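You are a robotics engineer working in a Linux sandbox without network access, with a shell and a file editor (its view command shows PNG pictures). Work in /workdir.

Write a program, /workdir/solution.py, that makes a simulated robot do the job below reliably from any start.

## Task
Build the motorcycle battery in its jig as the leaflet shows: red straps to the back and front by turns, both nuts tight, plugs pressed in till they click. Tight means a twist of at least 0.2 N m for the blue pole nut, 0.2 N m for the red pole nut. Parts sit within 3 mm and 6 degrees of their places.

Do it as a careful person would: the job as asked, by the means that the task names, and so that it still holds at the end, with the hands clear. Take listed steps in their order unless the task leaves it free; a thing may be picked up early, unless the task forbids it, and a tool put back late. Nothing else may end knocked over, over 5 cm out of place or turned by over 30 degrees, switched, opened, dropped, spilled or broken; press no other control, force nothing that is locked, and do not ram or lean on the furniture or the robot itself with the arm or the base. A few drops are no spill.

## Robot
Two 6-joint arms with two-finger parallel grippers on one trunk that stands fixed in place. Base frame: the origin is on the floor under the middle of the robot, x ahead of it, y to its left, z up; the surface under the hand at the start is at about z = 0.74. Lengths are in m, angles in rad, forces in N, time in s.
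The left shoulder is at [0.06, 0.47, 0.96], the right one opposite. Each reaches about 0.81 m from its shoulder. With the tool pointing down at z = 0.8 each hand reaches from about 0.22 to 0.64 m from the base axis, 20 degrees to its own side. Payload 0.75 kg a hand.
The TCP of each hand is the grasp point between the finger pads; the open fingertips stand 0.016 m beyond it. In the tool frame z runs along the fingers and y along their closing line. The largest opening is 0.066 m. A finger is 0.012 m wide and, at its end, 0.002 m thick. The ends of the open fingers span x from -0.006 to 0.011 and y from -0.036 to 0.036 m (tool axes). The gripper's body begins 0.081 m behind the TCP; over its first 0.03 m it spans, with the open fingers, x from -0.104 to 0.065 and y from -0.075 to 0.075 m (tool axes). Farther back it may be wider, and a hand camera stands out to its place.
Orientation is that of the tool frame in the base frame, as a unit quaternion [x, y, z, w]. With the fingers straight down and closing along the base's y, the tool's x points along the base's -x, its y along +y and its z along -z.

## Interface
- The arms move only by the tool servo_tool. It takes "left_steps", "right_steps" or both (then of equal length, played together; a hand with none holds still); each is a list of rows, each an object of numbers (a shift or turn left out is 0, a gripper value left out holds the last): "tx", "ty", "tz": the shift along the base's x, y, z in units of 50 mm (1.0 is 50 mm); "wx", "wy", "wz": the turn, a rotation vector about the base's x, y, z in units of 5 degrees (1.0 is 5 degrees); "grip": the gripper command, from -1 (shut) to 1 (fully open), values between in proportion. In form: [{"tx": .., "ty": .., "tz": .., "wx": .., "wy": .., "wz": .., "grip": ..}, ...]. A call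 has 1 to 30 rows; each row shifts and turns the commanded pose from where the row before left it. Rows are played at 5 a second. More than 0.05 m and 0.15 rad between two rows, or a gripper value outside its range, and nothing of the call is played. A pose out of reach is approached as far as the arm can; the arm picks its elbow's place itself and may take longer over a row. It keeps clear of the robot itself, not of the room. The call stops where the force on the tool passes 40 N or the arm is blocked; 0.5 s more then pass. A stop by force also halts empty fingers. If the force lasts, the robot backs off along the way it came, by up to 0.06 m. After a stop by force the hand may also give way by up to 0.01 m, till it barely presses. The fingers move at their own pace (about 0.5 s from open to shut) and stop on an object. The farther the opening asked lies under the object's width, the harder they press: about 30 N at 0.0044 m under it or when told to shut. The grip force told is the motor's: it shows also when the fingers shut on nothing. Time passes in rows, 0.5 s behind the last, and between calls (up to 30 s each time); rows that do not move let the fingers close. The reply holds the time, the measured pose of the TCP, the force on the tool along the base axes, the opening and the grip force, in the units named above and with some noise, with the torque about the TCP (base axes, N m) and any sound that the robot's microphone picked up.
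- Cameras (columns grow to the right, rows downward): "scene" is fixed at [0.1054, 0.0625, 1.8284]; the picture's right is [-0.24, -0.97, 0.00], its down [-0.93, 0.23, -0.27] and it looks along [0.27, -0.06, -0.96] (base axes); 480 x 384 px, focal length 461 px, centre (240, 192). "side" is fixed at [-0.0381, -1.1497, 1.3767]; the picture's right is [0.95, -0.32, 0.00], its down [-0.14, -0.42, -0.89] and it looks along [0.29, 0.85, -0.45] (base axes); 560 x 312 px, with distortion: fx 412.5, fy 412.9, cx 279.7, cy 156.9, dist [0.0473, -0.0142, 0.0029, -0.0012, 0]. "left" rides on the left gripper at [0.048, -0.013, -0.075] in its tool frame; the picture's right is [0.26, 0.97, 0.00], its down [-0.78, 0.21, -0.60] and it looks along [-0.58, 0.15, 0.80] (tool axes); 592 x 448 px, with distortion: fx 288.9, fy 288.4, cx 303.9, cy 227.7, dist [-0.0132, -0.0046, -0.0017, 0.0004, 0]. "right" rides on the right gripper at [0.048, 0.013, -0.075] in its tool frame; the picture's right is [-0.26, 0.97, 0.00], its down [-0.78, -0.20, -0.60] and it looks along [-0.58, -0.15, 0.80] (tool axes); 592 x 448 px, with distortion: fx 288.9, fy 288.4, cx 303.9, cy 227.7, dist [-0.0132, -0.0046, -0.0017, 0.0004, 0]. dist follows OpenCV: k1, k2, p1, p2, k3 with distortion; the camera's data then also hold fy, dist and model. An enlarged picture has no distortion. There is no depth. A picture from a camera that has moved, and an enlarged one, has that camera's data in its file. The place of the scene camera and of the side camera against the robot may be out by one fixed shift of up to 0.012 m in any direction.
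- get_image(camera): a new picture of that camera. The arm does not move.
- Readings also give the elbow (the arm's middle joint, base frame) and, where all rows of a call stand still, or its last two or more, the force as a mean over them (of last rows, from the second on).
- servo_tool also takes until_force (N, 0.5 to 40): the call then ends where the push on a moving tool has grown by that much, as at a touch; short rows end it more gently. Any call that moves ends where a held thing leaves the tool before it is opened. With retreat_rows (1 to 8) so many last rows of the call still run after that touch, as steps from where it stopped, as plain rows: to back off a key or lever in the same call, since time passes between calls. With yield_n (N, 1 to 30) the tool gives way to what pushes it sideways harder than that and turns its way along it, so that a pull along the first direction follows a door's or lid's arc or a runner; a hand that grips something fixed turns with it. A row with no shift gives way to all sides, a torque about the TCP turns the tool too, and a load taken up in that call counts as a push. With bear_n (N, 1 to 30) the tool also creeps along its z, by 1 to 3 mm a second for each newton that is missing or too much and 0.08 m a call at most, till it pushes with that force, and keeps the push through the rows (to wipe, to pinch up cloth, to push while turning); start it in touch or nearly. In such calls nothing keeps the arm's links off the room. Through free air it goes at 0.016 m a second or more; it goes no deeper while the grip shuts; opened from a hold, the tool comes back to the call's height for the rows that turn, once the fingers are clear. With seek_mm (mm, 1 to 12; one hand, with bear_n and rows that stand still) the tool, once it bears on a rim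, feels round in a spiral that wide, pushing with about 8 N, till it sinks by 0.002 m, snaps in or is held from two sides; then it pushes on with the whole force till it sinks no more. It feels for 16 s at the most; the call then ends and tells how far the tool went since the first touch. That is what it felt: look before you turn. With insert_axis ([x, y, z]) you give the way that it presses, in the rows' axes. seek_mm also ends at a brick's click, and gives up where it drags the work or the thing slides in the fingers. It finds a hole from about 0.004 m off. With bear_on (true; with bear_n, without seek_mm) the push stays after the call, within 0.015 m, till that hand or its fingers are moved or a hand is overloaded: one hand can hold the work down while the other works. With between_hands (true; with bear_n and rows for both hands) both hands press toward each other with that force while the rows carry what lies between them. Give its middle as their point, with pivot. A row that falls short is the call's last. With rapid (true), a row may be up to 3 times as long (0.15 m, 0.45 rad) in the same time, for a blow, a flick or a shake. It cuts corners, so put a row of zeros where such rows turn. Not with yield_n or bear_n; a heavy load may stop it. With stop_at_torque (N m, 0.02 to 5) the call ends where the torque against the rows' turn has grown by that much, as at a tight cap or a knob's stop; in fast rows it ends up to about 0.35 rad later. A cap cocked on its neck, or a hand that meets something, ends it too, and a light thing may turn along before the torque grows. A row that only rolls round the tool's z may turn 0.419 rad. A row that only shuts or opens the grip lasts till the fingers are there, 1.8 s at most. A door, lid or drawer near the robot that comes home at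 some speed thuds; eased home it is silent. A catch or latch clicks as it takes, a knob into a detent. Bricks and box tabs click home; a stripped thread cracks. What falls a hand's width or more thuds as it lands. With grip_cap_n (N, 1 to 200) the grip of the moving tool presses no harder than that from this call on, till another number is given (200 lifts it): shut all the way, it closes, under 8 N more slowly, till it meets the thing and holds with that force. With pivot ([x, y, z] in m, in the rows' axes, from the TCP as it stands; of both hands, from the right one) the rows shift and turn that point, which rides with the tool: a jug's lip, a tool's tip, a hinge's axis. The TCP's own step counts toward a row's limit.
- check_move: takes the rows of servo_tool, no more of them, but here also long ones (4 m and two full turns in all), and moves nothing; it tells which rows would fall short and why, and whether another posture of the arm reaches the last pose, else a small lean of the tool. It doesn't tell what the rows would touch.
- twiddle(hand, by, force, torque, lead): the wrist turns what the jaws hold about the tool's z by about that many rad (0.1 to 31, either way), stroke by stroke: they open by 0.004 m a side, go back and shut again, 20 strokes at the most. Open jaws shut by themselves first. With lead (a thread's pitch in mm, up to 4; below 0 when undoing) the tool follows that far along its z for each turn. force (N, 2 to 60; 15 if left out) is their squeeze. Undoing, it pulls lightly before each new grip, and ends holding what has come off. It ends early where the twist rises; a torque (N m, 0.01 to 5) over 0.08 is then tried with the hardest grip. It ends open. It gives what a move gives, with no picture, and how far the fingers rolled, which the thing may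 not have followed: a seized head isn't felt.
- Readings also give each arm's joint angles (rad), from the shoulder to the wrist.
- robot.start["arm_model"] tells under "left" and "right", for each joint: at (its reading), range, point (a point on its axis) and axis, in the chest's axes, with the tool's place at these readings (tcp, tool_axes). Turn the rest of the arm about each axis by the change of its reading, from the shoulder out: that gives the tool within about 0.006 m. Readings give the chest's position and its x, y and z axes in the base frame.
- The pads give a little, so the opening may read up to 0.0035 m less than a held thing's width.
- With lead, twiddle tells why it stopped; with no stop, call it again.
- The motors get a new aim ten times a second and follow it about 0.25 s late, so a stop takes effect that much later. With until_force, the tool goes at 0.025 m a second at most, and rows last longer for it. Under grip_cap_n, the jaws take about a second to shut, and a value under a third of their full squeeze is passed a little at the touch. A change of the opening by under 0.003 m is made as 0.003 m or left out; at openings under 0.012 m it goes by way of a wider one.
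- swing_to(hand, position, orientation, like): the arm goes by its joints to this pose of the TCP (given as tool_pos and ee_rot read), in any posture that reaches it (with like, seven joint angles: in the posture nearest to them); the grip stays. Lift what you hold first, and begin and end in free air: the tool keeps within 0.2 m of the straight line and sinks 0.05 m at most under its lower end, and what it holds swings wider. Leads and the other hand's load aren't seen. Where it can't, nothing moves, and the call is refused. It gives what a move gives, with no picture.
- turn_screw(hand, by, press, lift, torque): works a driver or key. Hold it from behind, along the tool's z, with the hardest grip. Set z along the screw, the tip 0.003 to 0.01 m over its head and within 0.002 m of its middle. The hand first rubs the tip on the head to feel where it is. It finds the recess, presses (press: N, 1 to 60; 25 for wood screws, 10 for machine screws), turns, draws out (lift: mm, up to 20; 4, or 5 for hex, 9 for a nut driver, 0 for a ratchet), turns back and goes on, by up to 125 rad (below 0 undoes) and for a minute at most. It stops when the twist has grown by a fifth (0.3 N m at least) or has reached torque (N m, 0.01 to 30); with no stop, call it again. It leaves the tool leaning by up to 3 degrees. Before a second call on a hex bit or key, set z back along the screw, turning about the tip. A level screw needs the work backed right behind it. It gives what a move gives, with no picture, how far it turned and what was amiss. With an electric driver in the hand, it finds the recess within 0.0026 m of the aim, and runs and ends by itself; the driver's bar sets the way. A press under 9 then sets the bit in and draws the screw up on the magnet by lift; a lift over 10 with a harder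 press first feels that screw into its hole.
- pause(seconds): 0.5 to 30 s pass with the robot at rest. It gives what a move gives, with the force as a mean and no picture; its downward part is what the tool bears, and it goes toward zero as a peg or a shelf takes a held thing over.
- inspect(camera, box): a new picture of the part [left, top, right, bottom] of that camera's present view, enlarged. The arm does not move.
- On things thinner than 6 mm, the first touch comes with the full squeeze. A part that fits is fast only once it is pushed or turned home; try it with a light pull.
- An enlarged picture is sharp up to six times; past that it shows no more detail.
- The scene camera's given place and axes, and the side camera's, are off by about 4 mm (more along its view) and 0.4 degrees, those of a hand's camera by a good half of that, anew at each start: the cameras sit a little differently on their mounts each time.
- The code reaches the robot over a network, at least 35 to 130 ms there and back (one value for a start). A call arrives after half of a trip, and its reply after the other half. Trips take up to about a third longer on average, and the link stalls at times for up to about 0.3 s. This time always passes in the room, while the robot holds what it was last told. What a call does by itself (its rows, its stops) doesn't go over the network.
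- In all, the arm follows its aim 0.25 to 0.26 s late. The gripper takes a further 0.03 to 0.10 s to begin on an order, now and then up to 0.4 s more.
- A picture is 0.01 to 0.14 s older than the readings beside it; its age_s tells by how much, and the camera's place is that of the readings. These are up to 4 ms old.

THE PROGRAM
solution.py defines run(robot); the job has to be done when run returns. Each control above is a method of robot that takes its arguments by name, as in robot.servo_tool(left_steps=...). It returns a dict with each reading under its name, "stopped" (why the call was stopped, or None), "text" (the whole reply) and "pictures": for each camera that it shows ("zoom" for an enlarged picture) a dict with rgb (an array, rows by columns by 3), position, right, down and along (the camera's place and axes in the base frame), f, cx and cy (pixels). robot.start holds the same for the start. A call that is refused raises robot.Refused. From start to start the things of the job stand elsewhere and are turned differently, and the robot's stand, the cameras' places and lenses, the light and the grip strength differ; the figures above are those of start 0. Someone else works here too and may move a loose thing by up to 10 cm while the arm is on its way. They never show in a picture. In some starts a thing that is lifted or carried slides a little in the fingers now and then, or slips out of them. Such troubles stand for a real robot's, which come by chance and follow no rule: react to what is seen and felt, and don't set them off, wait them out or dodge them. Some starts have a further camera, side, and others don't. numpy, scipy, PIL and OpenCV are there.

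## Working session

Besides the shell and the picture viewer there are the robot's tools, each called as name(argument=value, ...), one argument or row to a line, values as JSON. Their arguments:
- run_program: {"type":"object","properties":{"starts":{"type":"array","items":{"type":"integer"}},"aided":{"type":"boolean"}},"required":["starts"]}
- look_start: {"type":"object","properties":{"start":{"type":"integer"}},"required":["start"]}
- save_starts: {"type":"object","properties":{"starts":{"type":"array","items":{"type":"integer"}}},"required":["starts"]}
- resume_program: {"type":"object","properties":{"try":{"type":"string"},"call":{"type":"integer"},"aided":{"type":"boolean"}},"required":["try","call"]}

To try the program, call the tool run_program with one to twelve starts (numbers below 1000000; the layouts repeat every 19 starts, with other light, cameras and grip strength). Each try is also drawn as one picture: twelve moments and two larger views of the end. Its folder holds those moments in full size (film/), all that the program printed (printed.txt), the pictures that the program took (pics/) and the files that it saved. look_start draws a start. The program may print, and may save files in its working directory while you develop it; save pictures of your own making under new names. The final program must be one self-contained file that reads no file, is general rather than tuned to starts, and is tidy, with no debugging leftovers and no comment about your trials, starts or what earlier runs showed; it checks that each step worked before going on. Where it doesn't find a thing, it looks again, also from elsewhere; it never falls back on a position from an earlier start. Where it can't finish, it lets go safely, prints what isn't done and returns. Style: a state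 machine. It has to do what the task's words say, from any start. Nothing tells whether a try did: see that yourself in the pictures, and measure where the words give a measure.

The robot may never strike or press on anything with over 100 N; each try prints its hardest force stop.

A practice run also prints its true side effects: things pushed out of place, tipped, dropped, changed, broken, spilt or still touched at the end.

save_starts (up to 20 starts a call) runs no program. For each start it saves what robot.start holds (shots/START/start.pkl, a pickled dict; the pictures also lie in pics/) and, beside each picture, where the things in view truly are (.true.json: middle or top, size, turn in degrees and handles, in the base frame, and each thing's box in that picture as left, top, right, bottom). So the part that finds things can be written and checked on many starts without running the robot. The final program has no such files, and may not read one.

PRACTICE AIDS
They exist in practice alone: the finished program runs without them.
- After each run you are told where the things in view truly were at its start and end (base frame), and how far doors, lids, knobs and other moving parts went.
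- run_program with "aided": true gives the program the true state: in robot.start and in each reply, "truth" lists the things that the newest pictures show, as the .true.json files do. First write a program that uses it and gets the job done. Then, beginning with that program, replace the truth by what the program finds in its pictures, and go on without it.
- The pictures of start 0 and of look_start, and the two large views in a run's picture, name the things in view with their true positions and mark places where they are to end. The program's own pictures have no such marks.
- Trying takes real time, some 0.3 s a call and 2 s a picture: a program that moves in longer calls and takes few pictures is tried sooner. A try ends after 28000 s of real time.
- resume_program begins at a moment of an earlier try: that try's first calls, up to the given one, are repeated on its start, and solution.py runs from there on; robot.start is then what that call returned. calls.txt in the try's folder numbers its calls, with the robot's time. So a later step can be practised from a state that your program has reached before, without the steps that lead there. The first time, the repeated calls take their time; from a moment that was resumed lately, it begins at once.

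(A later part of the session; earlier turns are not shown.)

run_program(
  starts=[1,2,5],
  aided=true,
)

```text
start 1: the program crashed; ended at 395 s after 218 calls; force stops 0; side effects: none; picture: runs/017_start1/film.png
truly, at the start (base frame, m): minus end group middle [0.39, 0.402, 0.816], turned -90.0 degrees; small plate group middle [0.39, 0.51, 0.8], turned -90.0 degrees; small plate group middle [0.39, 0.33, 0.8], turned -90.0 degrees; small plate group middle [0.39, 0.438, 0.8], turned -90.0 degrees; small plate group middle [0.39, 0.366, 0.8], turned -90.0 degrees; plus end group middle [0.39, 0.474, 0.816], turned 90.0 degrees; small battery cover middle [0.44, -0.093, 0.758], turned 110.0 degrees; post seal middle [0.463, -0.219, 0.744], turned -83.0 degrees; terminal bush middle [0.35, -0.344, 0.744], turned 19.0 degrees; post seal middle [0.238, -0.145, 0.744], turned -172.0 degrees; terminal bush middle [0.31, 0.114, 0.744], turned -156.0 degrees; blue pole nut middle [0.338, -0.092, 0.747], turned -84.0 degrees; red pole nut middle [0.24, -0.031, 0.747], turned -63.0 degrees; filler plug middle [0.294, -0.213, 0.759], turned -90.0 degrees; filler plug middle [0.33, -0.213, 0.759], turned -90.0 degrees; filler plug middle [0.366, -0.213, 0.759], turned -90.0 degrees
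truly, at the end (base frame, m): minus end group middle [0.411, 0.196, 0.822], turned -90.0 degrees; small plate group middle [0.41, 0.15, 0.806], turned -90.0 degrees; small plate group middle [0.411, 0.104, 0.806], turned -90.0 degrees; small plate group middle [0.41, 0.173, 0.806], turned 89.0 degrees; small plate group middle [0.411, 0.127, 0.806], turned 90.0 degrees; plus end group middle [0.409, 0.081, 0.822], turned 90.0 degrees; small battery cover middle [0.41, 0.139, 0.86], turned -90.0 degrees; post seal middle [0.463, -0.219, 0.744], turned -83.0 degrees; terminal bush middle [0.35, -0.344, 0.744], turned 19.0 degrees; terminal bush middle [0.31, 0.114, 0.744], turned -156.0 degrees; blue pole nut middle [0.338, -0.092, 0.747], turned -84.0 degrees; red pole nut middle [0.24, -0.031, 0.747], turned -63.0 degrees; filler plug middle [0.294, -0.213, 0.759], turned -90.0 degrees; filler plug middle [0.33, -0.213, 0.759], turned -90.0 degrees; filler plug middle [0.366, -0.213, 0.759], turned -90.0 degrees; filler plug middle [0.294, -0.247, 0.759], turned -90.0 degrees
n row 25 (left hand): the force on the tool changed by as much as was asked; the commanded pose now lies on the row's line, as far along as the tool got
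   seen 0.27 [ 0.6  0.2 -0.3 -0.1 -0.4  0.3]
3 plate group left lean 0 cost 0.5
   aligned [  0.2   0.4 100.5   0.4   0.3   0.5] -> [ 0.8 -0.5 85.  -0.4 -0.2 -0.1] None
   seated [ 0.2 -2.9  0.3 -0.4 -0.3 -0.6] [-1.2  0.6  2.2] stopped in row 25 (left hand): the force on the tool changed by as much as was asked; the commanded pose now lies on the row's line, as far along as the tool got
   seen 0.36 [-0.2 -2.4  0.4 -0.1 -0.2  0.4]
4 plate group left lean 0 cost 0.5
   aligned [  0.1   0.4 101.1   0.5   0.5  -0.1] -> [ 0.9  0.  85.  -0.2 -0.2  0.2] None
   seated [ 0.1 -2.   0.3 -0.6 -0.6 -0.3] [ 1.3 -0.7  1. ] stopped in row 25 (left hand): the force on the tool changed by as much as was asked; the commanded pose now lies on the row's line, as far along as the tool got
   seen 0.42 [-0.  -2.3  0.1 -0.1  0.1 -0.1]
5 plus end group left lean 5 cost 0.6
   aligned [ -0.4  -0.2 101.7  -0.2  -0.   -0.4] -> [-0.9  0.8 83.  -0.3 -0.  -0.1] None
   seated [-0.5 -3.4 -0.3 -0.9 -0.3  0.1] [ 0.9 -1.   1.3] stopped in row 24 (left hand): the force on the tool changed by as much as was asked; the commanded pose now lies on the row's line, as far along as the tool got
   seen 0.49 [-1.7 -2.6 -0.5 -0.1  0.1  0.9]
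6 cover left lean 25 cost 2.6
   aligned [-0.1 -0.4 38.1 -0.2 -0.1  0.1] -> [-0.   0.5 27.9 -0.   0.1 -0.2] stopped in row 6 (left hand): the force on the tool changed by as much as was asked; the commanded pose now lies on the row's line, as far along as the tool got
   seated [-1.7  0.3 18.   0.4  0.4 -0. ] [-0.8  1.9 -2.1] stopped in row 5 (left hand): the force on the tool changed by as much as was asked; the commanded pose now lies on the row's line, as far along as the tool got
   seen 0.16 [-1.6  4.6 21.8  0.8  0.8  0.3]
Traceback (most recent call last):
  File "solution.py", line 1177, in run
    if not do_job(robot,arms,tb,j,*job): break
           ~~~~~~^^^^^^^^^^^^^^^^^^^^^^
  File "solution.py", line 1149, in do_job
    print(TAG[0],L.name,'lean',round(np.arccos(-m.grasp[2,2])/DEG),'cost',round(m.cost,1))
                 ^^^^^^
AttributeError: 'NoneType' object has no attribute 'name'

start 2: the program crashed; ended at 382 s after 209 calls; force stops 0; side effects: none; picture: runs/017_start2/film.png
truly, at the start (base frame, m): minus end group middle [0.39, 0.352, 0.816], turned -90.0 degrees; small plate group middle [0.39, 0.46, 0.8], turned -90.0 degrees; small plate group middle [0.39, 0.28, 0.8], turned -90.0 degrees; small plate group middle [0.39, 0.388, 0.8], turned -90.0 degrees; small plate group middle [0.39, 0.316, 0.8], turned -90.0 degrees; plus end group middle [0.39, 0.424, 0.816], turned 90.0 degrees; small battery cover middle [0.497, -0.121, 0.758], turned 79.0 degrees; post seal middle [0.261, 0.068, 0.744], turned -98.0 degrees; terminal bush middle [0.281, 0.151, 0.744], turned 107.0 degrees; post seal middle [0.546, 0.062, 0.744], turned 155.0 degrees; terminal bush middle [0.282, -0.011, 0.744], turned 77.0 degrees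; blue pole nut middle [0.372, -0.127, 0.747], turned -94.0 degrees; red pole nut middle [0.255, -0.061, 0.747], turned -69.0 degrees; filler plug middle [0.294, -0.263, 0.759], turned -90.0 degrees; filler plug middle [0.33, -0.263, 0.759], turned -90.0 degrees; filler plug middle [0.366, -0.263, 0.759], turned -90.0 degrees
truly, at the end (base frame, m): minus end group middle [0.411, 0.147, 0.822], turned -90.0 degrees; small plate group middle [0.41, 0.101, 0.806], turned -90.0 degrees; small plate group middle [0.39, 0.28, 0.8], turned -90.0 degrees; small plate group middle [0.41, 0.124, 0.806], turned 90.0 degrees; small plate group middle [0.409, 0.078, 0.806], turned 90.0 degrees; plus end group middle [0.41, 0.032, 0.822], turned 90.0 degrees; small battery cover middle [0.497, -0.121, 0.758], turned 79.0 degrees; post seal middle [0.261, 0.068, 0.744], turned -98.0 degrees; terminal bush middle [0.281, 0.151, 0.744], turned 107.0 degrees; post seal middle [0.546, 0.062, 0.744], turned 155.0 degrees; terminal bush middle [0.282, -0.011, 0.744], turned 77.0 degrees; blue pole nut middle [0.372, -0.127, 0.747], turned -94.0 degrees; red pole nut middle [0.255, -0.061, 0.747], turned -69.0 degrees; filler plug middle [0.294, -0.263, 0.759], turned -90.0 degrees; filler plug middle [0.33, -0.263, 0.759], turned -90.0 degrees; filler plug middle [0.366, -0.263, 0.759], turned -90.0 degrees
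mmanded pose now lies on the row's line, as far along as the tool got
   seen 0.4 [ 1.8  0.5  0.6 -0.1 -0.6  0.3]
1 plate group left lean 0 cost 0.5
   aligned [  0.1   0.2 100.5  -0.3  -0.2   0.1] -> [ 0.1  0.4 86.2 -0.3 -0.4 -0. ] None
   seated [-0.3 -0.7  0.4 -0.7 -0.4 -0.1] [ 0.7 -1.4  1.2] stopped in row 25 (left hand): the force on the tool changed by as much as was asked; the commanded pose now lies on the row's line, as far along as the tool got
   seen 0.3 [ 0.4 -0.3  0.2 -0.6 -0.5  0.1]
2 plate group left lean 10 cost 0.9
   aligned [ -0.5  -1.  102.9  -0.2  -0.1   0. ] -> [ 0.9 -0.2 80.4  0.1 -0.3  0.1] None
   seated [ 1.7 -0.9 -9.5  0.  -0.2  0. ] [0.7 0.4 1.4] None
   seen 0.09 [-3.7 -3.3 -9.6 -0.  -0.2 -0.1]
3 plate group left lean 0 cost 0.5
   aligned [  1.   -0.3 106.6  -0.   -0.2   0.3] -> [ 0.7 -1.2 84.1 -0.4 -0.3 -0.1] None
   seated [ 1.2 -2.6  0.3 -0.7 -0.8  0.1] [1.1 0.2 2. ] stopped in row 25 (left hand): the force on the tool changed by as much as was asked; the commanded pose now lies on the row's line, as far along as the tool got
   seen 0.41 [ 1.7 -1.9  0.9 -0.5 -0.7  0.7]
4 plate group left lean 5 cost 0.6
   aligned [ -0.1  -0.2 101.   -0.   -0.3  -0. ] -> [ 0.4  0.9 82.  -0.2 -0.3 -0.1] None
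   seated [ 1.1 -0.9  1.3 -0.6 -0.5 -0. ] [ 1.8 -1.3  2.5] stopped in row 24 (left hand): the force on the tool changed by as much as was asked; the commanded pose now lies on the row's line, as far along as the tool got
   seen 0.45 [-0.2 -1.1  1.6 -0.3 -0.1  0.6]
5 plus end group left lean 15 cost 1.1
   aligned [ -0.4   0.3 102.8  -0.1  -0.1   0. ] -> [-1.1 -0.4 83.3 -0.3 -0.4 -0.1] None
   seated [ 1.3 -4.2  0.9 -1.  -0.7  0.1] [ 0.6 -0.7  1.7] stopped in row 24 (left hand): the force on the tool changed by as much as was asked; the commanded pose now lies on the row's line, as far along as the tool got
   seen 0.41 [ 0.2 -2.4  0.9 -0.8 -0.2  0.7]
Traceback (most recent call last):
  File "solution.py", line 1177, in run
    if not do_job(robot,arms,tb,j,*job): break
           ~~~~~~^^^^^^^^^^^^^^^^^^^^^^
  File "solution.py", line 1149, in do_job
    print(TAG[0],L.name,'lean',round(np.arccos(-m.grasp[2,2])/DEG),'cost',round(m.cost,1))
                 ^^^^^^
AttributeError: 'NoneType' object has no attribute 'name'

start 5: the program ran to its end; ended at 360 s after 204 calls; force stops 0; side effects: none; picture: runs/017_start5/film.png
truly, at the start (base frame, m): minus end group middle [0.39, 0.302, 0.816], turned -90.0 degrees; small plate group middle [0.39, 0.41, 0.8], turned -90.0 degrees; small plate group middle [0.39, 0.23, 0.8], turned -90.0 degrees; small plate group middle [0.39, 0.338, 0.8], turned -90.0 degrees; small plate group middle [0.39, 0.266, 0.8], turned -90.0 degrees; plus end group middle [0.39, 0.374, 0.816], turned 90.0 degrees; small battery cover middle [0.545, -0.305, 0.758], turned 92.0 degrees; post seal middle [0.491, -0.024, 0.744], turned 79.0 degrees; terminal bush middle [0.25, 0.012, 0.744], turned -24.0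 degrees; post seal middle [0.308, -0.051, 0.744], turned 8.0 degrees; terminal bush middle [0.31, 0.137, 0.744], turned 137.0 degrees; blue pole nut middle [0.282, -0.216, 0.747], turned -140.0 degrees; red pole nut middle [0.227, -0.105, 0.747], turned -92.0 degrees; filler plug middle [0.294, -0.313, 0.759], turned -90.0 degrees; filler plug middle [0.33, -0.313, 0.759], turned -90.0 degrees; filler plug middle [0.366, -0.313, 0.759], turned -90.0 degrees
truly, at the end (base frame, m): minus end group middle [0.409, 0.098, 0.822], turned -90.0 degrees; small plate group middle [0.409, 0.051, 0.806], turned -90.0 degrees; small plate group middle [0.411, 0.004, 0.806], turned -90.0 degrees; small plate group middle [0.41, 0.074, 0.806], turned 91.0 degrees; small plate group middle [0.411, 0.028, 0.806], turned 91.0 degrees; plus end group middle [0.41, -0.018, 0.822], turned 90.0 degrees; small battery cover middle [0.465, -0.353, 0.758], turned 107.0 degrees; post seal middle [0.491, -0.024, 0.744], turned 79.0 degrees; terminal bush middle [0.25, 0.012, 0.744], turned -24.0 degrees; post seal middle [0.308, -0.051, 0.744], turned 8.0 degrees; terminal bush middle [0.31, 0.137, 0.744], turned 137.0 degrees; blue pole nut middle [0.282, -0.216, 0.747], turned -140.0 degrees; red pole nut middle [0.227, -0.105, 0.747], turned -92.0 degrees; filler plug middle [0.294, -0.313, 0.759], turned -90.0 degrees; filler plug middle [0.33, -0.313, 0.759], turned -90.0 degrees; filler plug middle [0.366, -0.313, 0.759], turned -90.0 degrees
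 -36.7   0.    0.2   1.    2.1   3.1   0.    8.   -1.7   0.1  -0.9  -0.1   0.4  -0.2   3.   -2.3   0.7   0.6]
right fingers [(0.54, array([ 48.1,  10.9, -75.4])), (0.56, array([ 49.9,  12.1, -77.8])), (0.46, array([ 51.8,  13.2, -75.1]))]
right rms [0.36 0.38 0.32 1.41 1.86 1.11] err [ -7.1   2.9  -3.1  24.2 -10.4 -65.5   0.    0.1  -0.1   3.5   4.   -0.   -1.9  -0.9   2.1   0.1   0.    3.5   1.   -4.1   4.5  -0.3  -1. ]
0 minus end group left lean 0 cost 0.5
   aligned [ -0.3   0.3 101.7  -0.2  -0.2   0. ] -> [ 0.8  0.1 86.9 -0.5 -0.3 -0.1] None
   seated [-0.3 -0.5  0.2 -0.5 -0.7 -0.1] [-0.9  1.4 -2. ] stopped in row 25 (left hand): the force on the tool changed by as much as was asked; the commanded pose now lies on the row's line, as far along as the tool got
   seen 0.41 [-0.1  0.2  0.1 -0.4 -0.5  0.5]
1 plate group left lean 10 cost 0.8
   aligned [ -0.6   0.2 102.5  -0.    0.2   0. ] -> [ 0.8 -0.4 82.5 -0.3 -0.2  0.2] None
   seated [-0.9 -3.5  0.8 -1.  -0.2  0.2] [ 0.1 -0.3 -0.1] stopped in row 24 (left hand): the force on the tool changed by as much as was asked; the commanded pose now lies on the row's line, as far along as the tool got
   seen 0.23 [-0.2 -0.2  1.1 -0.1 -0.2 -0.1]
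2 plate group left lean 20 cost 1.3
   aligned [  0.2   0.4 101.7   0.1  -0.1   0.1] -> [-1.2 -0.4 83.  -0.2 -0.1 -0.4] None
   seated [ 0.6 -4.4  0.1 -1.4 -0.3  0.1] [-0.8  1.1  5.2] None
   seen 0.24 [ 2.4 -5.7 -2.  -1.2 -0.4  0.5]
3 plate group left lean 5 cost 0.6
   aligned [ -0.1  -0.7 102.7  -0.   -0.1   0. ] -> [ 0.5 -0.5 82.5 -0.4 -0.2 -0.2] None
   seated [ 1.1 -3.5  0.9 -1.  -0.8 -0.5] [ 1.5 -1.7  1. ] stopped in row 24 (left hand): the force on the tool changed by as much as was asked; the commanded pose now lies on the row's line, as far along as the tool got
   seen 0.43 [ 1.  -1.7  0.7 -0.3 -0.3  1.3]
4 plate group left lean 15 cost 1.0
   aligned [ -0.6   0.2 101.8   0.   -0.1   0. ] -> [-0.2 -0.5 84.2 -0.3 -0.3 -0.1] None
   seated [ 1.1 -2.4 -0.  -0.7 -0.4  0.6] [ 1.1 -1.3  1.7] stopped in row 25 (left hand): the force on the tool changed by as much as was asked; the commanded pose now lies on the row's line, as far along as the tool got
   seen 0.41 [ 2.2 -1.8  0.4 -0.4 -0.4  0.2]
5 plus end group left lean 20 cost 2.0
   aligned [ -1.4   0.4 102.    0.1   0.2  -0.1] -> [-0.9 -0.2 79.8 -0.1 -0.1 -0.6] None
   seated [-0.8 -2.4  0.9 -0.8 -0.4 -0. ] [0.3 0.8 5.6] None
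   seen 0.47 [ 1.6 -3.2  0.2 -1.  -0.6  1.4]
6 cover right lean 30 cost 1.7
not found
```

```bash
cd /workdir; ls; ls src dev runs; wc -l src/*; cat src/s1_geometry.py src/s2_arm.py
```

```text
__pycache__
dev
mont.py
pics
runs
shots
solution.py
src
start0
dev:
ba1.py
base.py
build.sh
cal1.pkl
cal1.py
cal2.pkl
cal2.py
cal3.py
e1.py
e2.py
e3.py
e4.py
e5.py
e6.py
e7.py
fing.py
fr.py
fs.py
lib.py
m1.py
m2.py
p1.py
refine.py
show.py
t.py
vis0.py
wrap.py
x1.py
x2.py
x3.py
x4.py
x5.py
x6.py

runs:
002_start8
003_start16
004_start0
005_start0
006_start0
006_start11
006_start15
006_start6
007_start6
008_start0
008_start6
009_start0
009_start11
009_start6
010_start6
011_start6
012_start0
012_start15
012_start6
012_start8
013_start15
014_start0
014_start3
015_start0
015_start1
015_start16
016_start16
016_start2
017_start1
017_start2
017_start5

src:
s1_geometry.py
s2_arm.py
s3_vision.py
s4_models.py
s5_look.py
s6_plan.py
s7_skills.py
  159 src/s1_geometry.py
  226 src/s2_arm.py
  235 src/s3_vision.py
  143 src/s4_models.py
   85 src/s5_look.py
   91 src/s6_plan.py
  107 src/s7_skills.py
 1046 total
import itertools
from collections import namedtuple

import cv2
import numpy as np
from scipy.ndimage import gaussian_filter1d
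from scipy.spatial import ConvexHull
from scipy.spatial.transform import Rotation

MM = 0.001
DEG = np.pi / 180
UP = np.array([0.0, 0.0, 1.0])
TABLE = 0.74


# ---------------------------------------------------------------- geometry

def rot_y(a):
    return np.array([[np.cos(a), 0, np.sin(a)], [0, 1, 0], [-np.sin(a), 0, np.cos(a)]])


def rot_z(a):
    return np.array([[np.cos(a), -np.sin(a), 0], [np.sin(a), np.cos(a), 0], [0, 0, 1]])


def rot(vector):
    return cv2.Rodrigues(np.array(vector, float))[0]


def rotvec(R):
    return Rotation.from_matrix(R).as_rotvec()


def unit(v):
    return v / (np.linalg.norm(v, axis=-1, keepdims=True) + 1e-12)


def skew(v):
    return np.array([[0, -v[2], v[1]], [v[2], 0, -v[0]], [-v[1], v[0], 0]])


def wrap(angle):
    return (angle + np.pi) % (2 * np.pi) - np.pi


def frame(position=(0, 0, 0), R=None):
    T = np.eye(4)
    T[:3, 3] = position
    if R is not None:
        T[:3, :3] = R
    return T


def inverse(T):
    return frame(-T[:3, :3].T @ T[:3, 3], T[:3, :3].T)


def apply(T, points):
    return np.asarray(points) @ T[:3, :3].T + T[:3, 3]


def moved(T, shift):
    return frame(shift) @ T


def raised(T, height):
    return moved(T, height * UP)


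def twist(x):
    return frame(x[:3], rot(x[3:]))


def untwist(T):
    return np.r_[T[:3, 3], rotvec(T[:3, :3])]


def adjoint(T):
    """Carries a twist from T's own axes into those of its parent."""
    R = T[:3, :3]
    return np.block([[R, skew(T[:3, 3]) @ R], [np.zeros((3, 3)), R]])


def difference(A, B):
    """Shift and turn, in world axes, that lead from frame B to frame A."""
    return np.r_[A[:3, 3] - B[:3, 3], rotvec(A[:3, :3] @ B[:3, :3].T)]


def blend(A, B, t):
    d = difference(B, A) * t
    return frame(A[:3, 3] + d[:3], rot(d[3:]) @ A[:3, :3])


def yaw_of(T):
    return np.arctan2(T[1, 0] - T[0, 1], T[0, 0] + T[1, 1])


def tilt_of(T):
    return np.arccos(np.clip(T[2, 2], -1, 1))


def hand_axes(yaw, lean):
    """Fingers down and closing level; a positive lean lays the hand over toward its camera."""
    return rot_z(yaw) @ rot_y(np.pi - lean)


def spread(shift, turn):
    """Covariance of a pose from its standard deviations, each a number or three."""
    return np.diag(np.r_[np.broadcast_to(shift, 3), np.broadcast_to(turn, 3)] ** 2)


class Solid:
    """The convex hull of some points."""

    def __init__(self, points):
        self.points = np.array(points, float).reshape(-1, 3)
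        hull = ConvexHull(self.points)
        planes, self.triangles = hull.equations, self.points[hull.simplices]
        self.planes = planes[np.unique(np.round(planes, 5), axis=0, return_index=True)[1]]

    def distance(self, points):
        return (points @ self.planes[:, :3].T + self.planes[:, 3]).max(-1)

    def cloud(self, spacing=4 * MM):
        """Points all over its surface."""
        points = []
        for a, b, c in self.triangles:
            n = int(np.linalg.norm([a - b, b - c, c - a], axis=1).max() / spacing) + 1
            i, j = np.triu_indices(n + 1)
            points.append(a + np.outer(i / n, b - a) + np.outer(1 - j / n, c - a))
        points = np.concatenate(points)
        return points[np.unique(np.round(points / spacing), axis=0, return_index=True)[1]]

    def hides(self, points, eye, margin=0.0):
        a = points @ self.planes[:, :3].T + self.planes[:, 3] - margin
        b = self.planes[:, :3] @ eye + self.planes[:, 3] - margin
        with np.errstate(divide='ignore', invalid='ignore'):
            t = a / (a - b)
        enter = np.where(a > 0, np.where(b > 0, 2, t), 0).max(1)
        leave = np.where((b > 0) & (a <= 0), t, 1).min(1)
        return enter < leave


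def box(low, high):
    return Solid(list(itertools.product(*zip(low, high))))


def polygon(x, y, z, radius, corners=24):
    a = np.arange(corners) * 2 * np.pi / corners
    return np.c_[x + radius * np.cos(a), y + radius * np.sin(a), np.full(corners, z)]


def oblong(x, y, z):
    return np.array([(x[0], y[0], z), (x[1], y[0], z), (x[1], y[1], z), (x[0], y[1], z)])


def column(x, y, radius, bottom, top):
    return Solid([polygon(x, y, z, radius, 12) for z in (bottom, top)])


# ---------------------------------------------------------------- one arm

UPPER_ARM, ELBOW_ANGLE, FOREARM, HAND = 0.30585, 0.19595, 0.3, 0.1997
MAX_OPENING = 0.066
FRICTION = np.array([3.2, 12.0, 6.5, 2.6, 3.0, 2.4]) * 1e-3     # rad by which each joint trails
DROOP = np.array([0, 2.6, 2.0, 10.0, 8.0, 0]) * 1e-3            # rad by which it sinks for each N m

# What the readings leave out: joint offsets, sag, stand, link lengths and camera mount.
OFFSET, SAG, STAND, LENGTH, MOUNT = np.s_[0:6], np.s_[6:12], np.s_[12:15], np.s_[15:17], np.s_[17:23]
ERROR_SIZES = np.r_[[0.04] * 6, 1e-6, 0.002, 0.003, 0.01, 0.012, 1e-6, [0.012] * 3, [0.002] * 2,
                    0.003, 0.003, 0.004, [0.005] * 3]


class Arm:
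    """Kinematics, calibration and motion of one arm. Poses are true poses, not read ones."""

    def __init__(self, robot, name):
        self.robot, self.name = robot, name
        self.side = -1 if name == 'left' else 1
        start = robot.start
        self.shoulder = np.add(start['chest position'], start['arm_model'][name]['point'][1])
        self.errors = np.zeros(len(ERROR_SIZES))
        self.doubt = np.diag(ERROR_SIZES ** 2)
        self.sightings = []
        self.lag = np.zeros(6)
        self.read(start)
        self.mount = inverse(self.chain(self.q)[0]) @ told_pose(start['pictures'][name])
        self.lens = self.mount

    def chain(self, q, stretch=(0, 0)):
        """The tool's pose, and a point on and the axis of each joint."""
        waist = rot_z(self.side * q[0])
        elbow = self.shoulder + waist @ rot_y(q[1] + ELBOW_ANGLE)[:, 2] * (UPPER_ARM + stretch[0])
        forearm = waist @ rot_y(q[1] + q[2])
        wrist = elbow + forearm[:, 2] * (FOREARM + stretch[1])
        fork = forearm @ rot_z(self.side * q[3])
        R = fork @ rot_y(q[4]) @ rot_z(self.side * q[5])
        points = np.array([self.shoulder, self.shoulder, elbow, wrist, wrist, wrist])
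        axes = np.array([self.side * UP, waist[:, 1], waist[:, 1],
                         self.side * forearm[:, 2], fork[:, 1], self.side * R[:, 2]])
        return frame(wrist + R[:, 2] * HAND, R), points, axes

    def jacobian(self, q, point):
        _, points, axes = self.chain(q)
        return np.c_[np.cross(axes, point - points), axes].T

    def weight_torques(self, q):
        tool, points, axes = self.chain(q)
        centres = np.array([0.3 * points[1] + 0.7 * points[2], 0.4 * points[2] + 0.6 * points[3],
                            apply(tool, (-0.012, 0, -0.12))])
        borne = np.array([[8, 7, 7.4]] * 2 + [[0, 7, 7.4]] + [[0, 0, 7.4]] * 3)
        levers = borne @ centres - borne.sum(1)[:, None] * points
        return levers[:, 0] * axes[:, 1] - levers[:, 1] * axes[:, 0]

    def solve(self, tool):
        """The joint angles of the ideal arm for a pose; one too far is approached."""
        wrist = tool[:3, 3] - tool[:3, 2] * HAND - self.shoulder
        d = min(np.linalg.norm(wrist), UPPER_ARM + FOREARM - 0.003)
        heading = np.arctan2(wrist[1], wrist[0])
        fall = np.arctan2(np.hypot(*wrist[:2]), wrist[2])
        upper = fall - np.arccos((UPPER_ARM ** 2 + d * d - FOREARM ** 2) / (2 * UPPER_ARM * d))
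        lower = fall + np.arccos((FOREARM ** 2 + d * d - UPPER_ARM ** 2) / (2 * FOREARM * d))
        M = (rot_z(heading) @ rot_y(lower)).T @ tool[:3, :3]
        return np.array([self.side * heading, upper - ELBOW_ANGLE, lower - upper + ELBOW_ANGLE,
                         self.side * np.arctan2(M[1, 2], M[0, 2]), np.arccos(np.clip(M[2, 2], -1, 1)),
                         self.side * np.arctan2(M[2, 1], -M[2, 0])])

    def bend(self, q):
        return self.errors[OFFSET] + self.errors[SAG] * self.weight_torques(q)

    def camera(self, q=None):
        q = self.q if q is None else q
        flange = self.chain(q + self.bend(q), self.errors[LENGTH])[0]
        return moved(flange, self.errors[STAND]) @ twist(self.errors[MOUNT]) @ self.mount

    def tool(self, q=None):
        return self.camera(q) @ inverse(self.lens)

    def flange(self, tool):
        return moved(tool @ self.lens @ inverse(twist(self.errors[MOUNT]) @ self.mount), -self.errors[STAND])

    def joints_for(self, tool):
        """The joint readings at which the tool truly has this pose."""
        flange = self.flange(tool)
        q = self.solve(flange)
        q = self.solve(moved(flange, self.chain(q)[0][:3, 3] - self.chain(q, self.errors[LENGTH])[0][:3, 3]))
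        return q - self.bend(q - self.errors[OFFSET])

    def stretch(self, tool):
        """How far the wrist is from the shoulder."""
        flange = self.flange(tool)
        return np.linalg.norm(flange[:3, 3] - flange[:3, 2] * HAND - self.shoulder) - self.errors[LENGTH].sum()

    def strain(self, tool):
        """0 for an easy pose, 1 or more for one at the arm's limits."""
        stretch = self.stretch(tool)
        if not 0.2 < stretch < 0.6:
            return 9.0
        q = self.joints_for(tool)
        return max(0, (stretch - 0.55) / 0.048, (abs(q[3]) - 1.3) / 0.6, (0.55 - q[4]) / 0.3,
                   (q[4] - 2.0) / 0.13, (abs(q[5]) - 2.6) / 0.35, (q[2] - 2.6) / 0.3)

    # Calibration

    def sensitivity(self, q):
        """How the camera shifts and turns, in world axes, with each of the errors."""
        flange, points, axes = self.chain(q + self.bend(q))
        eye = apply(flange, self.mount[:3, 3])
        joints = self.jacobian(q + self.bend(q), eye)
        shifts = np.c_[np.eye(3), unit(points[2] - points[1]), unit(points[3] - points[2])]
        return np.c_[joints, joints * self.weight_torques(q), np.r_[shifts, 0 * shifts],
                     adjoint(moved(flange, -eye))]

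    def calibrate(self):
        """Fits the errors to the sightings: joint readings, the camera's pose seen there, its covariance."""
        for _ in range(3):
            information = np.diag(ERROR_SIZES ** -2.0)
            pull = -information @ self.errors
            for q, camera, covariance in self.sightings:
                miss = difference(camera, self.camera(q))
                weight = np.linalg.inv(covariance + spread(0.4 * MM, 0.1 * DEG))
                if len(self.sightings) > 4:
                    weight = weight / (1 + miss @ weight @ miss / 30)
                J = self.sensitivity(q)
                information += J.T @ weight @ J
                pull += J.T @ weight @ miss
            self.errors += np.linalg.solve(information, pull)
        self.doubt = np.linalg.inv(information)

    def camera_covariance(self):
        J = self.sensitivity(self.q)
        return J @ self.doubt @ J.T + spread(0.5 * MM, 0.15 * DEG)

    # Motion

    def read(self, reply):
        """Takes the joint angles that agree best with the readings of the joints and of the tool."""
        self.reply = reply
        q = np.delete(np.array(reply[self.name + '_joint angles'], float), 2)
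        tool = frame(reply[self.name + '_tool_pos'], Rotation.from_quat(reply[self.name + '_ee_rot']).as_matrix())
        trust = np.repeat([1 / 0.13, 1 / 0.9], 3)
        A = np.r_[self.jacobian(q, tool[:3, 3]) * trust[:, None], np.eye(6) / 0.6]
        self.q = q + np.linalg.lstsq(A, np.r_[difference(tool, self.chain(q)[0]) * trust, np.zeros(6)], rcond=None)[0]
        self.opening = reply[self.name + '_opening']
        self.force = np.array(reply[self.name + '_contact_force'])
        self.torque = np.array(reply[self.name + '_torque'])

    def command(self, q, lag):
        return self.chain(q + lag - DROOP * self.weight_torques(q))[0]

    def rows_between(self, A, B):
        step = difference(B, A)
        count = int(max(np.linalg.norm(step[:3]) / 0.048, np.linalg.norm(step[3:]) / 0.145)) + 1
        values = np.r_[step[:3] / 0.05, step[3:] / (5 * DEG)] / count
        return [dict(zip(('tx', 'ty', 'tz', 'wx', 'wy', 'wz'), map(float, values))) for _ in range(count)]

    def play(self, path, opening=None, touching=False, **options):
        """Passes through joint readings, a row each, leading every joint by what it trails."""
        q, lag, way = self.q.copy(), self.lag.copy(), np.zeros(6)
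        last = self.command(q, lag)
        rows = []
        for target in path:
            moving = np.abs(target - q) > 0.0008
            way = np.where(moving, np.sign(target - q), way)
            lag = np.where(way != 0, way * FRICTION, np.clip(lag, -FRICTION, FRICTION))
            q = np.where(moving, target, q)
            aim = self.command(q, lag)
            rows += self.rows_between(last, aim)
            last = aim
        if opening is not None:
            rows[0]['grip'] = float(np.clip(2 * opening / MAX_OPENING - 1, -1, 1))
        for k in range(0, len(rows), 30):
            self.read(self.robot.servo_tool(**{self.name + '_steps': rows[k:k + 30]}, **options))
            if self.reply['stopped'] or 'out of reach' in self.reply['text']:
                self.lag = np.zeros(6)
                return False
        self.lag = lag + q - self.q
        if not touching:
            self.lag = np.clip(self.lag, -FRICTION, FRICTION)
        return True

    def line(self, goal, step=0.03, start=None):
        """Joint readings along the straight way to a pose."""
        start = self.tool() if start is None else start
        d = difference(goal, start)
        count = int(max(np.linalg.norm(d[:3]) / step, np.linalg.norm(d[3:]) / (4 * step))) + 1
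        return [self.joints_for(blend(start, goal, k / count)) for k in range(1, count + 1)]

    def sweep(self, goal, low=np.zeros(3), **options):
        """A long way by the joints, on which a point of the tool does not sink below the straight line."""
        q0, q1 = self.q, self.joints_for(goal)
        A, B = self.chain(q0)[0], self.chain(q1)[0]
        turns = np.abs(q1 - q0)
        count = int(max(np.linalg.norm(B[:3, 3] - A[:3, 3]) / 0.036, turns[3:].sum() / 0.2, turns.max() / 0.13)) + 2
        path = []
        for t in np.arange(1, count + 1) / count:
            q = (1 - t) * q0 + t * q1
            tool = self.chain(q)[0]
            dip = ((1 - t) * apply(A, low) + t * apply(B, low) - apply(tool, low))[2]
            path.append(np.r_[self.solve(raised(tool, dip))[:3], q[3:]] if dip > 0.002 else q)
        return self.play(path + path[-1:] * 2, **options)

    def go(self, goal, step=0.03, rest=1, **options):
        path = self.line(goal, step)
        return self.play(path + path[-1:] * rest, **options)

    def grip(self, opening, **options):
        """Moves the fingers alone."""
        row = {'grip': float(np.clip(2 * opening / MAX_OPENING - 1, -1, 1))}
        before = self.q
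        self.read(self.robot.servo_tool(**{self.name + '_steps': [row]}, **options))
        self.lag += before - self.q

    def align(self, goal, allowed, point=np.zeros(3), tries=6):
        """Corrects the pose till a point of the tool is within the allowed shifts and turns of its place."""
        for attempt in range(tries + 1):
            now = self.tool() @ frame(point)
            miss = difference(goal @ frame(point), now) / allowed
            if np.hypot(*miss[:2]) < 1 and np.abs(miss).max() < 1:
                return True
            if attempt < tries:
                A = np.r_[self.jacobian(self.q, now[:3, 3]) / allowed[:, None], np.diag(0.15 / 0.003 * FRICTION / 0.004)]
                self.play([self.q + np.linalg.lstsq(A, np.r_[miss, np.zeros(6)], rcond=None)[0]] * 2)
        return False
```

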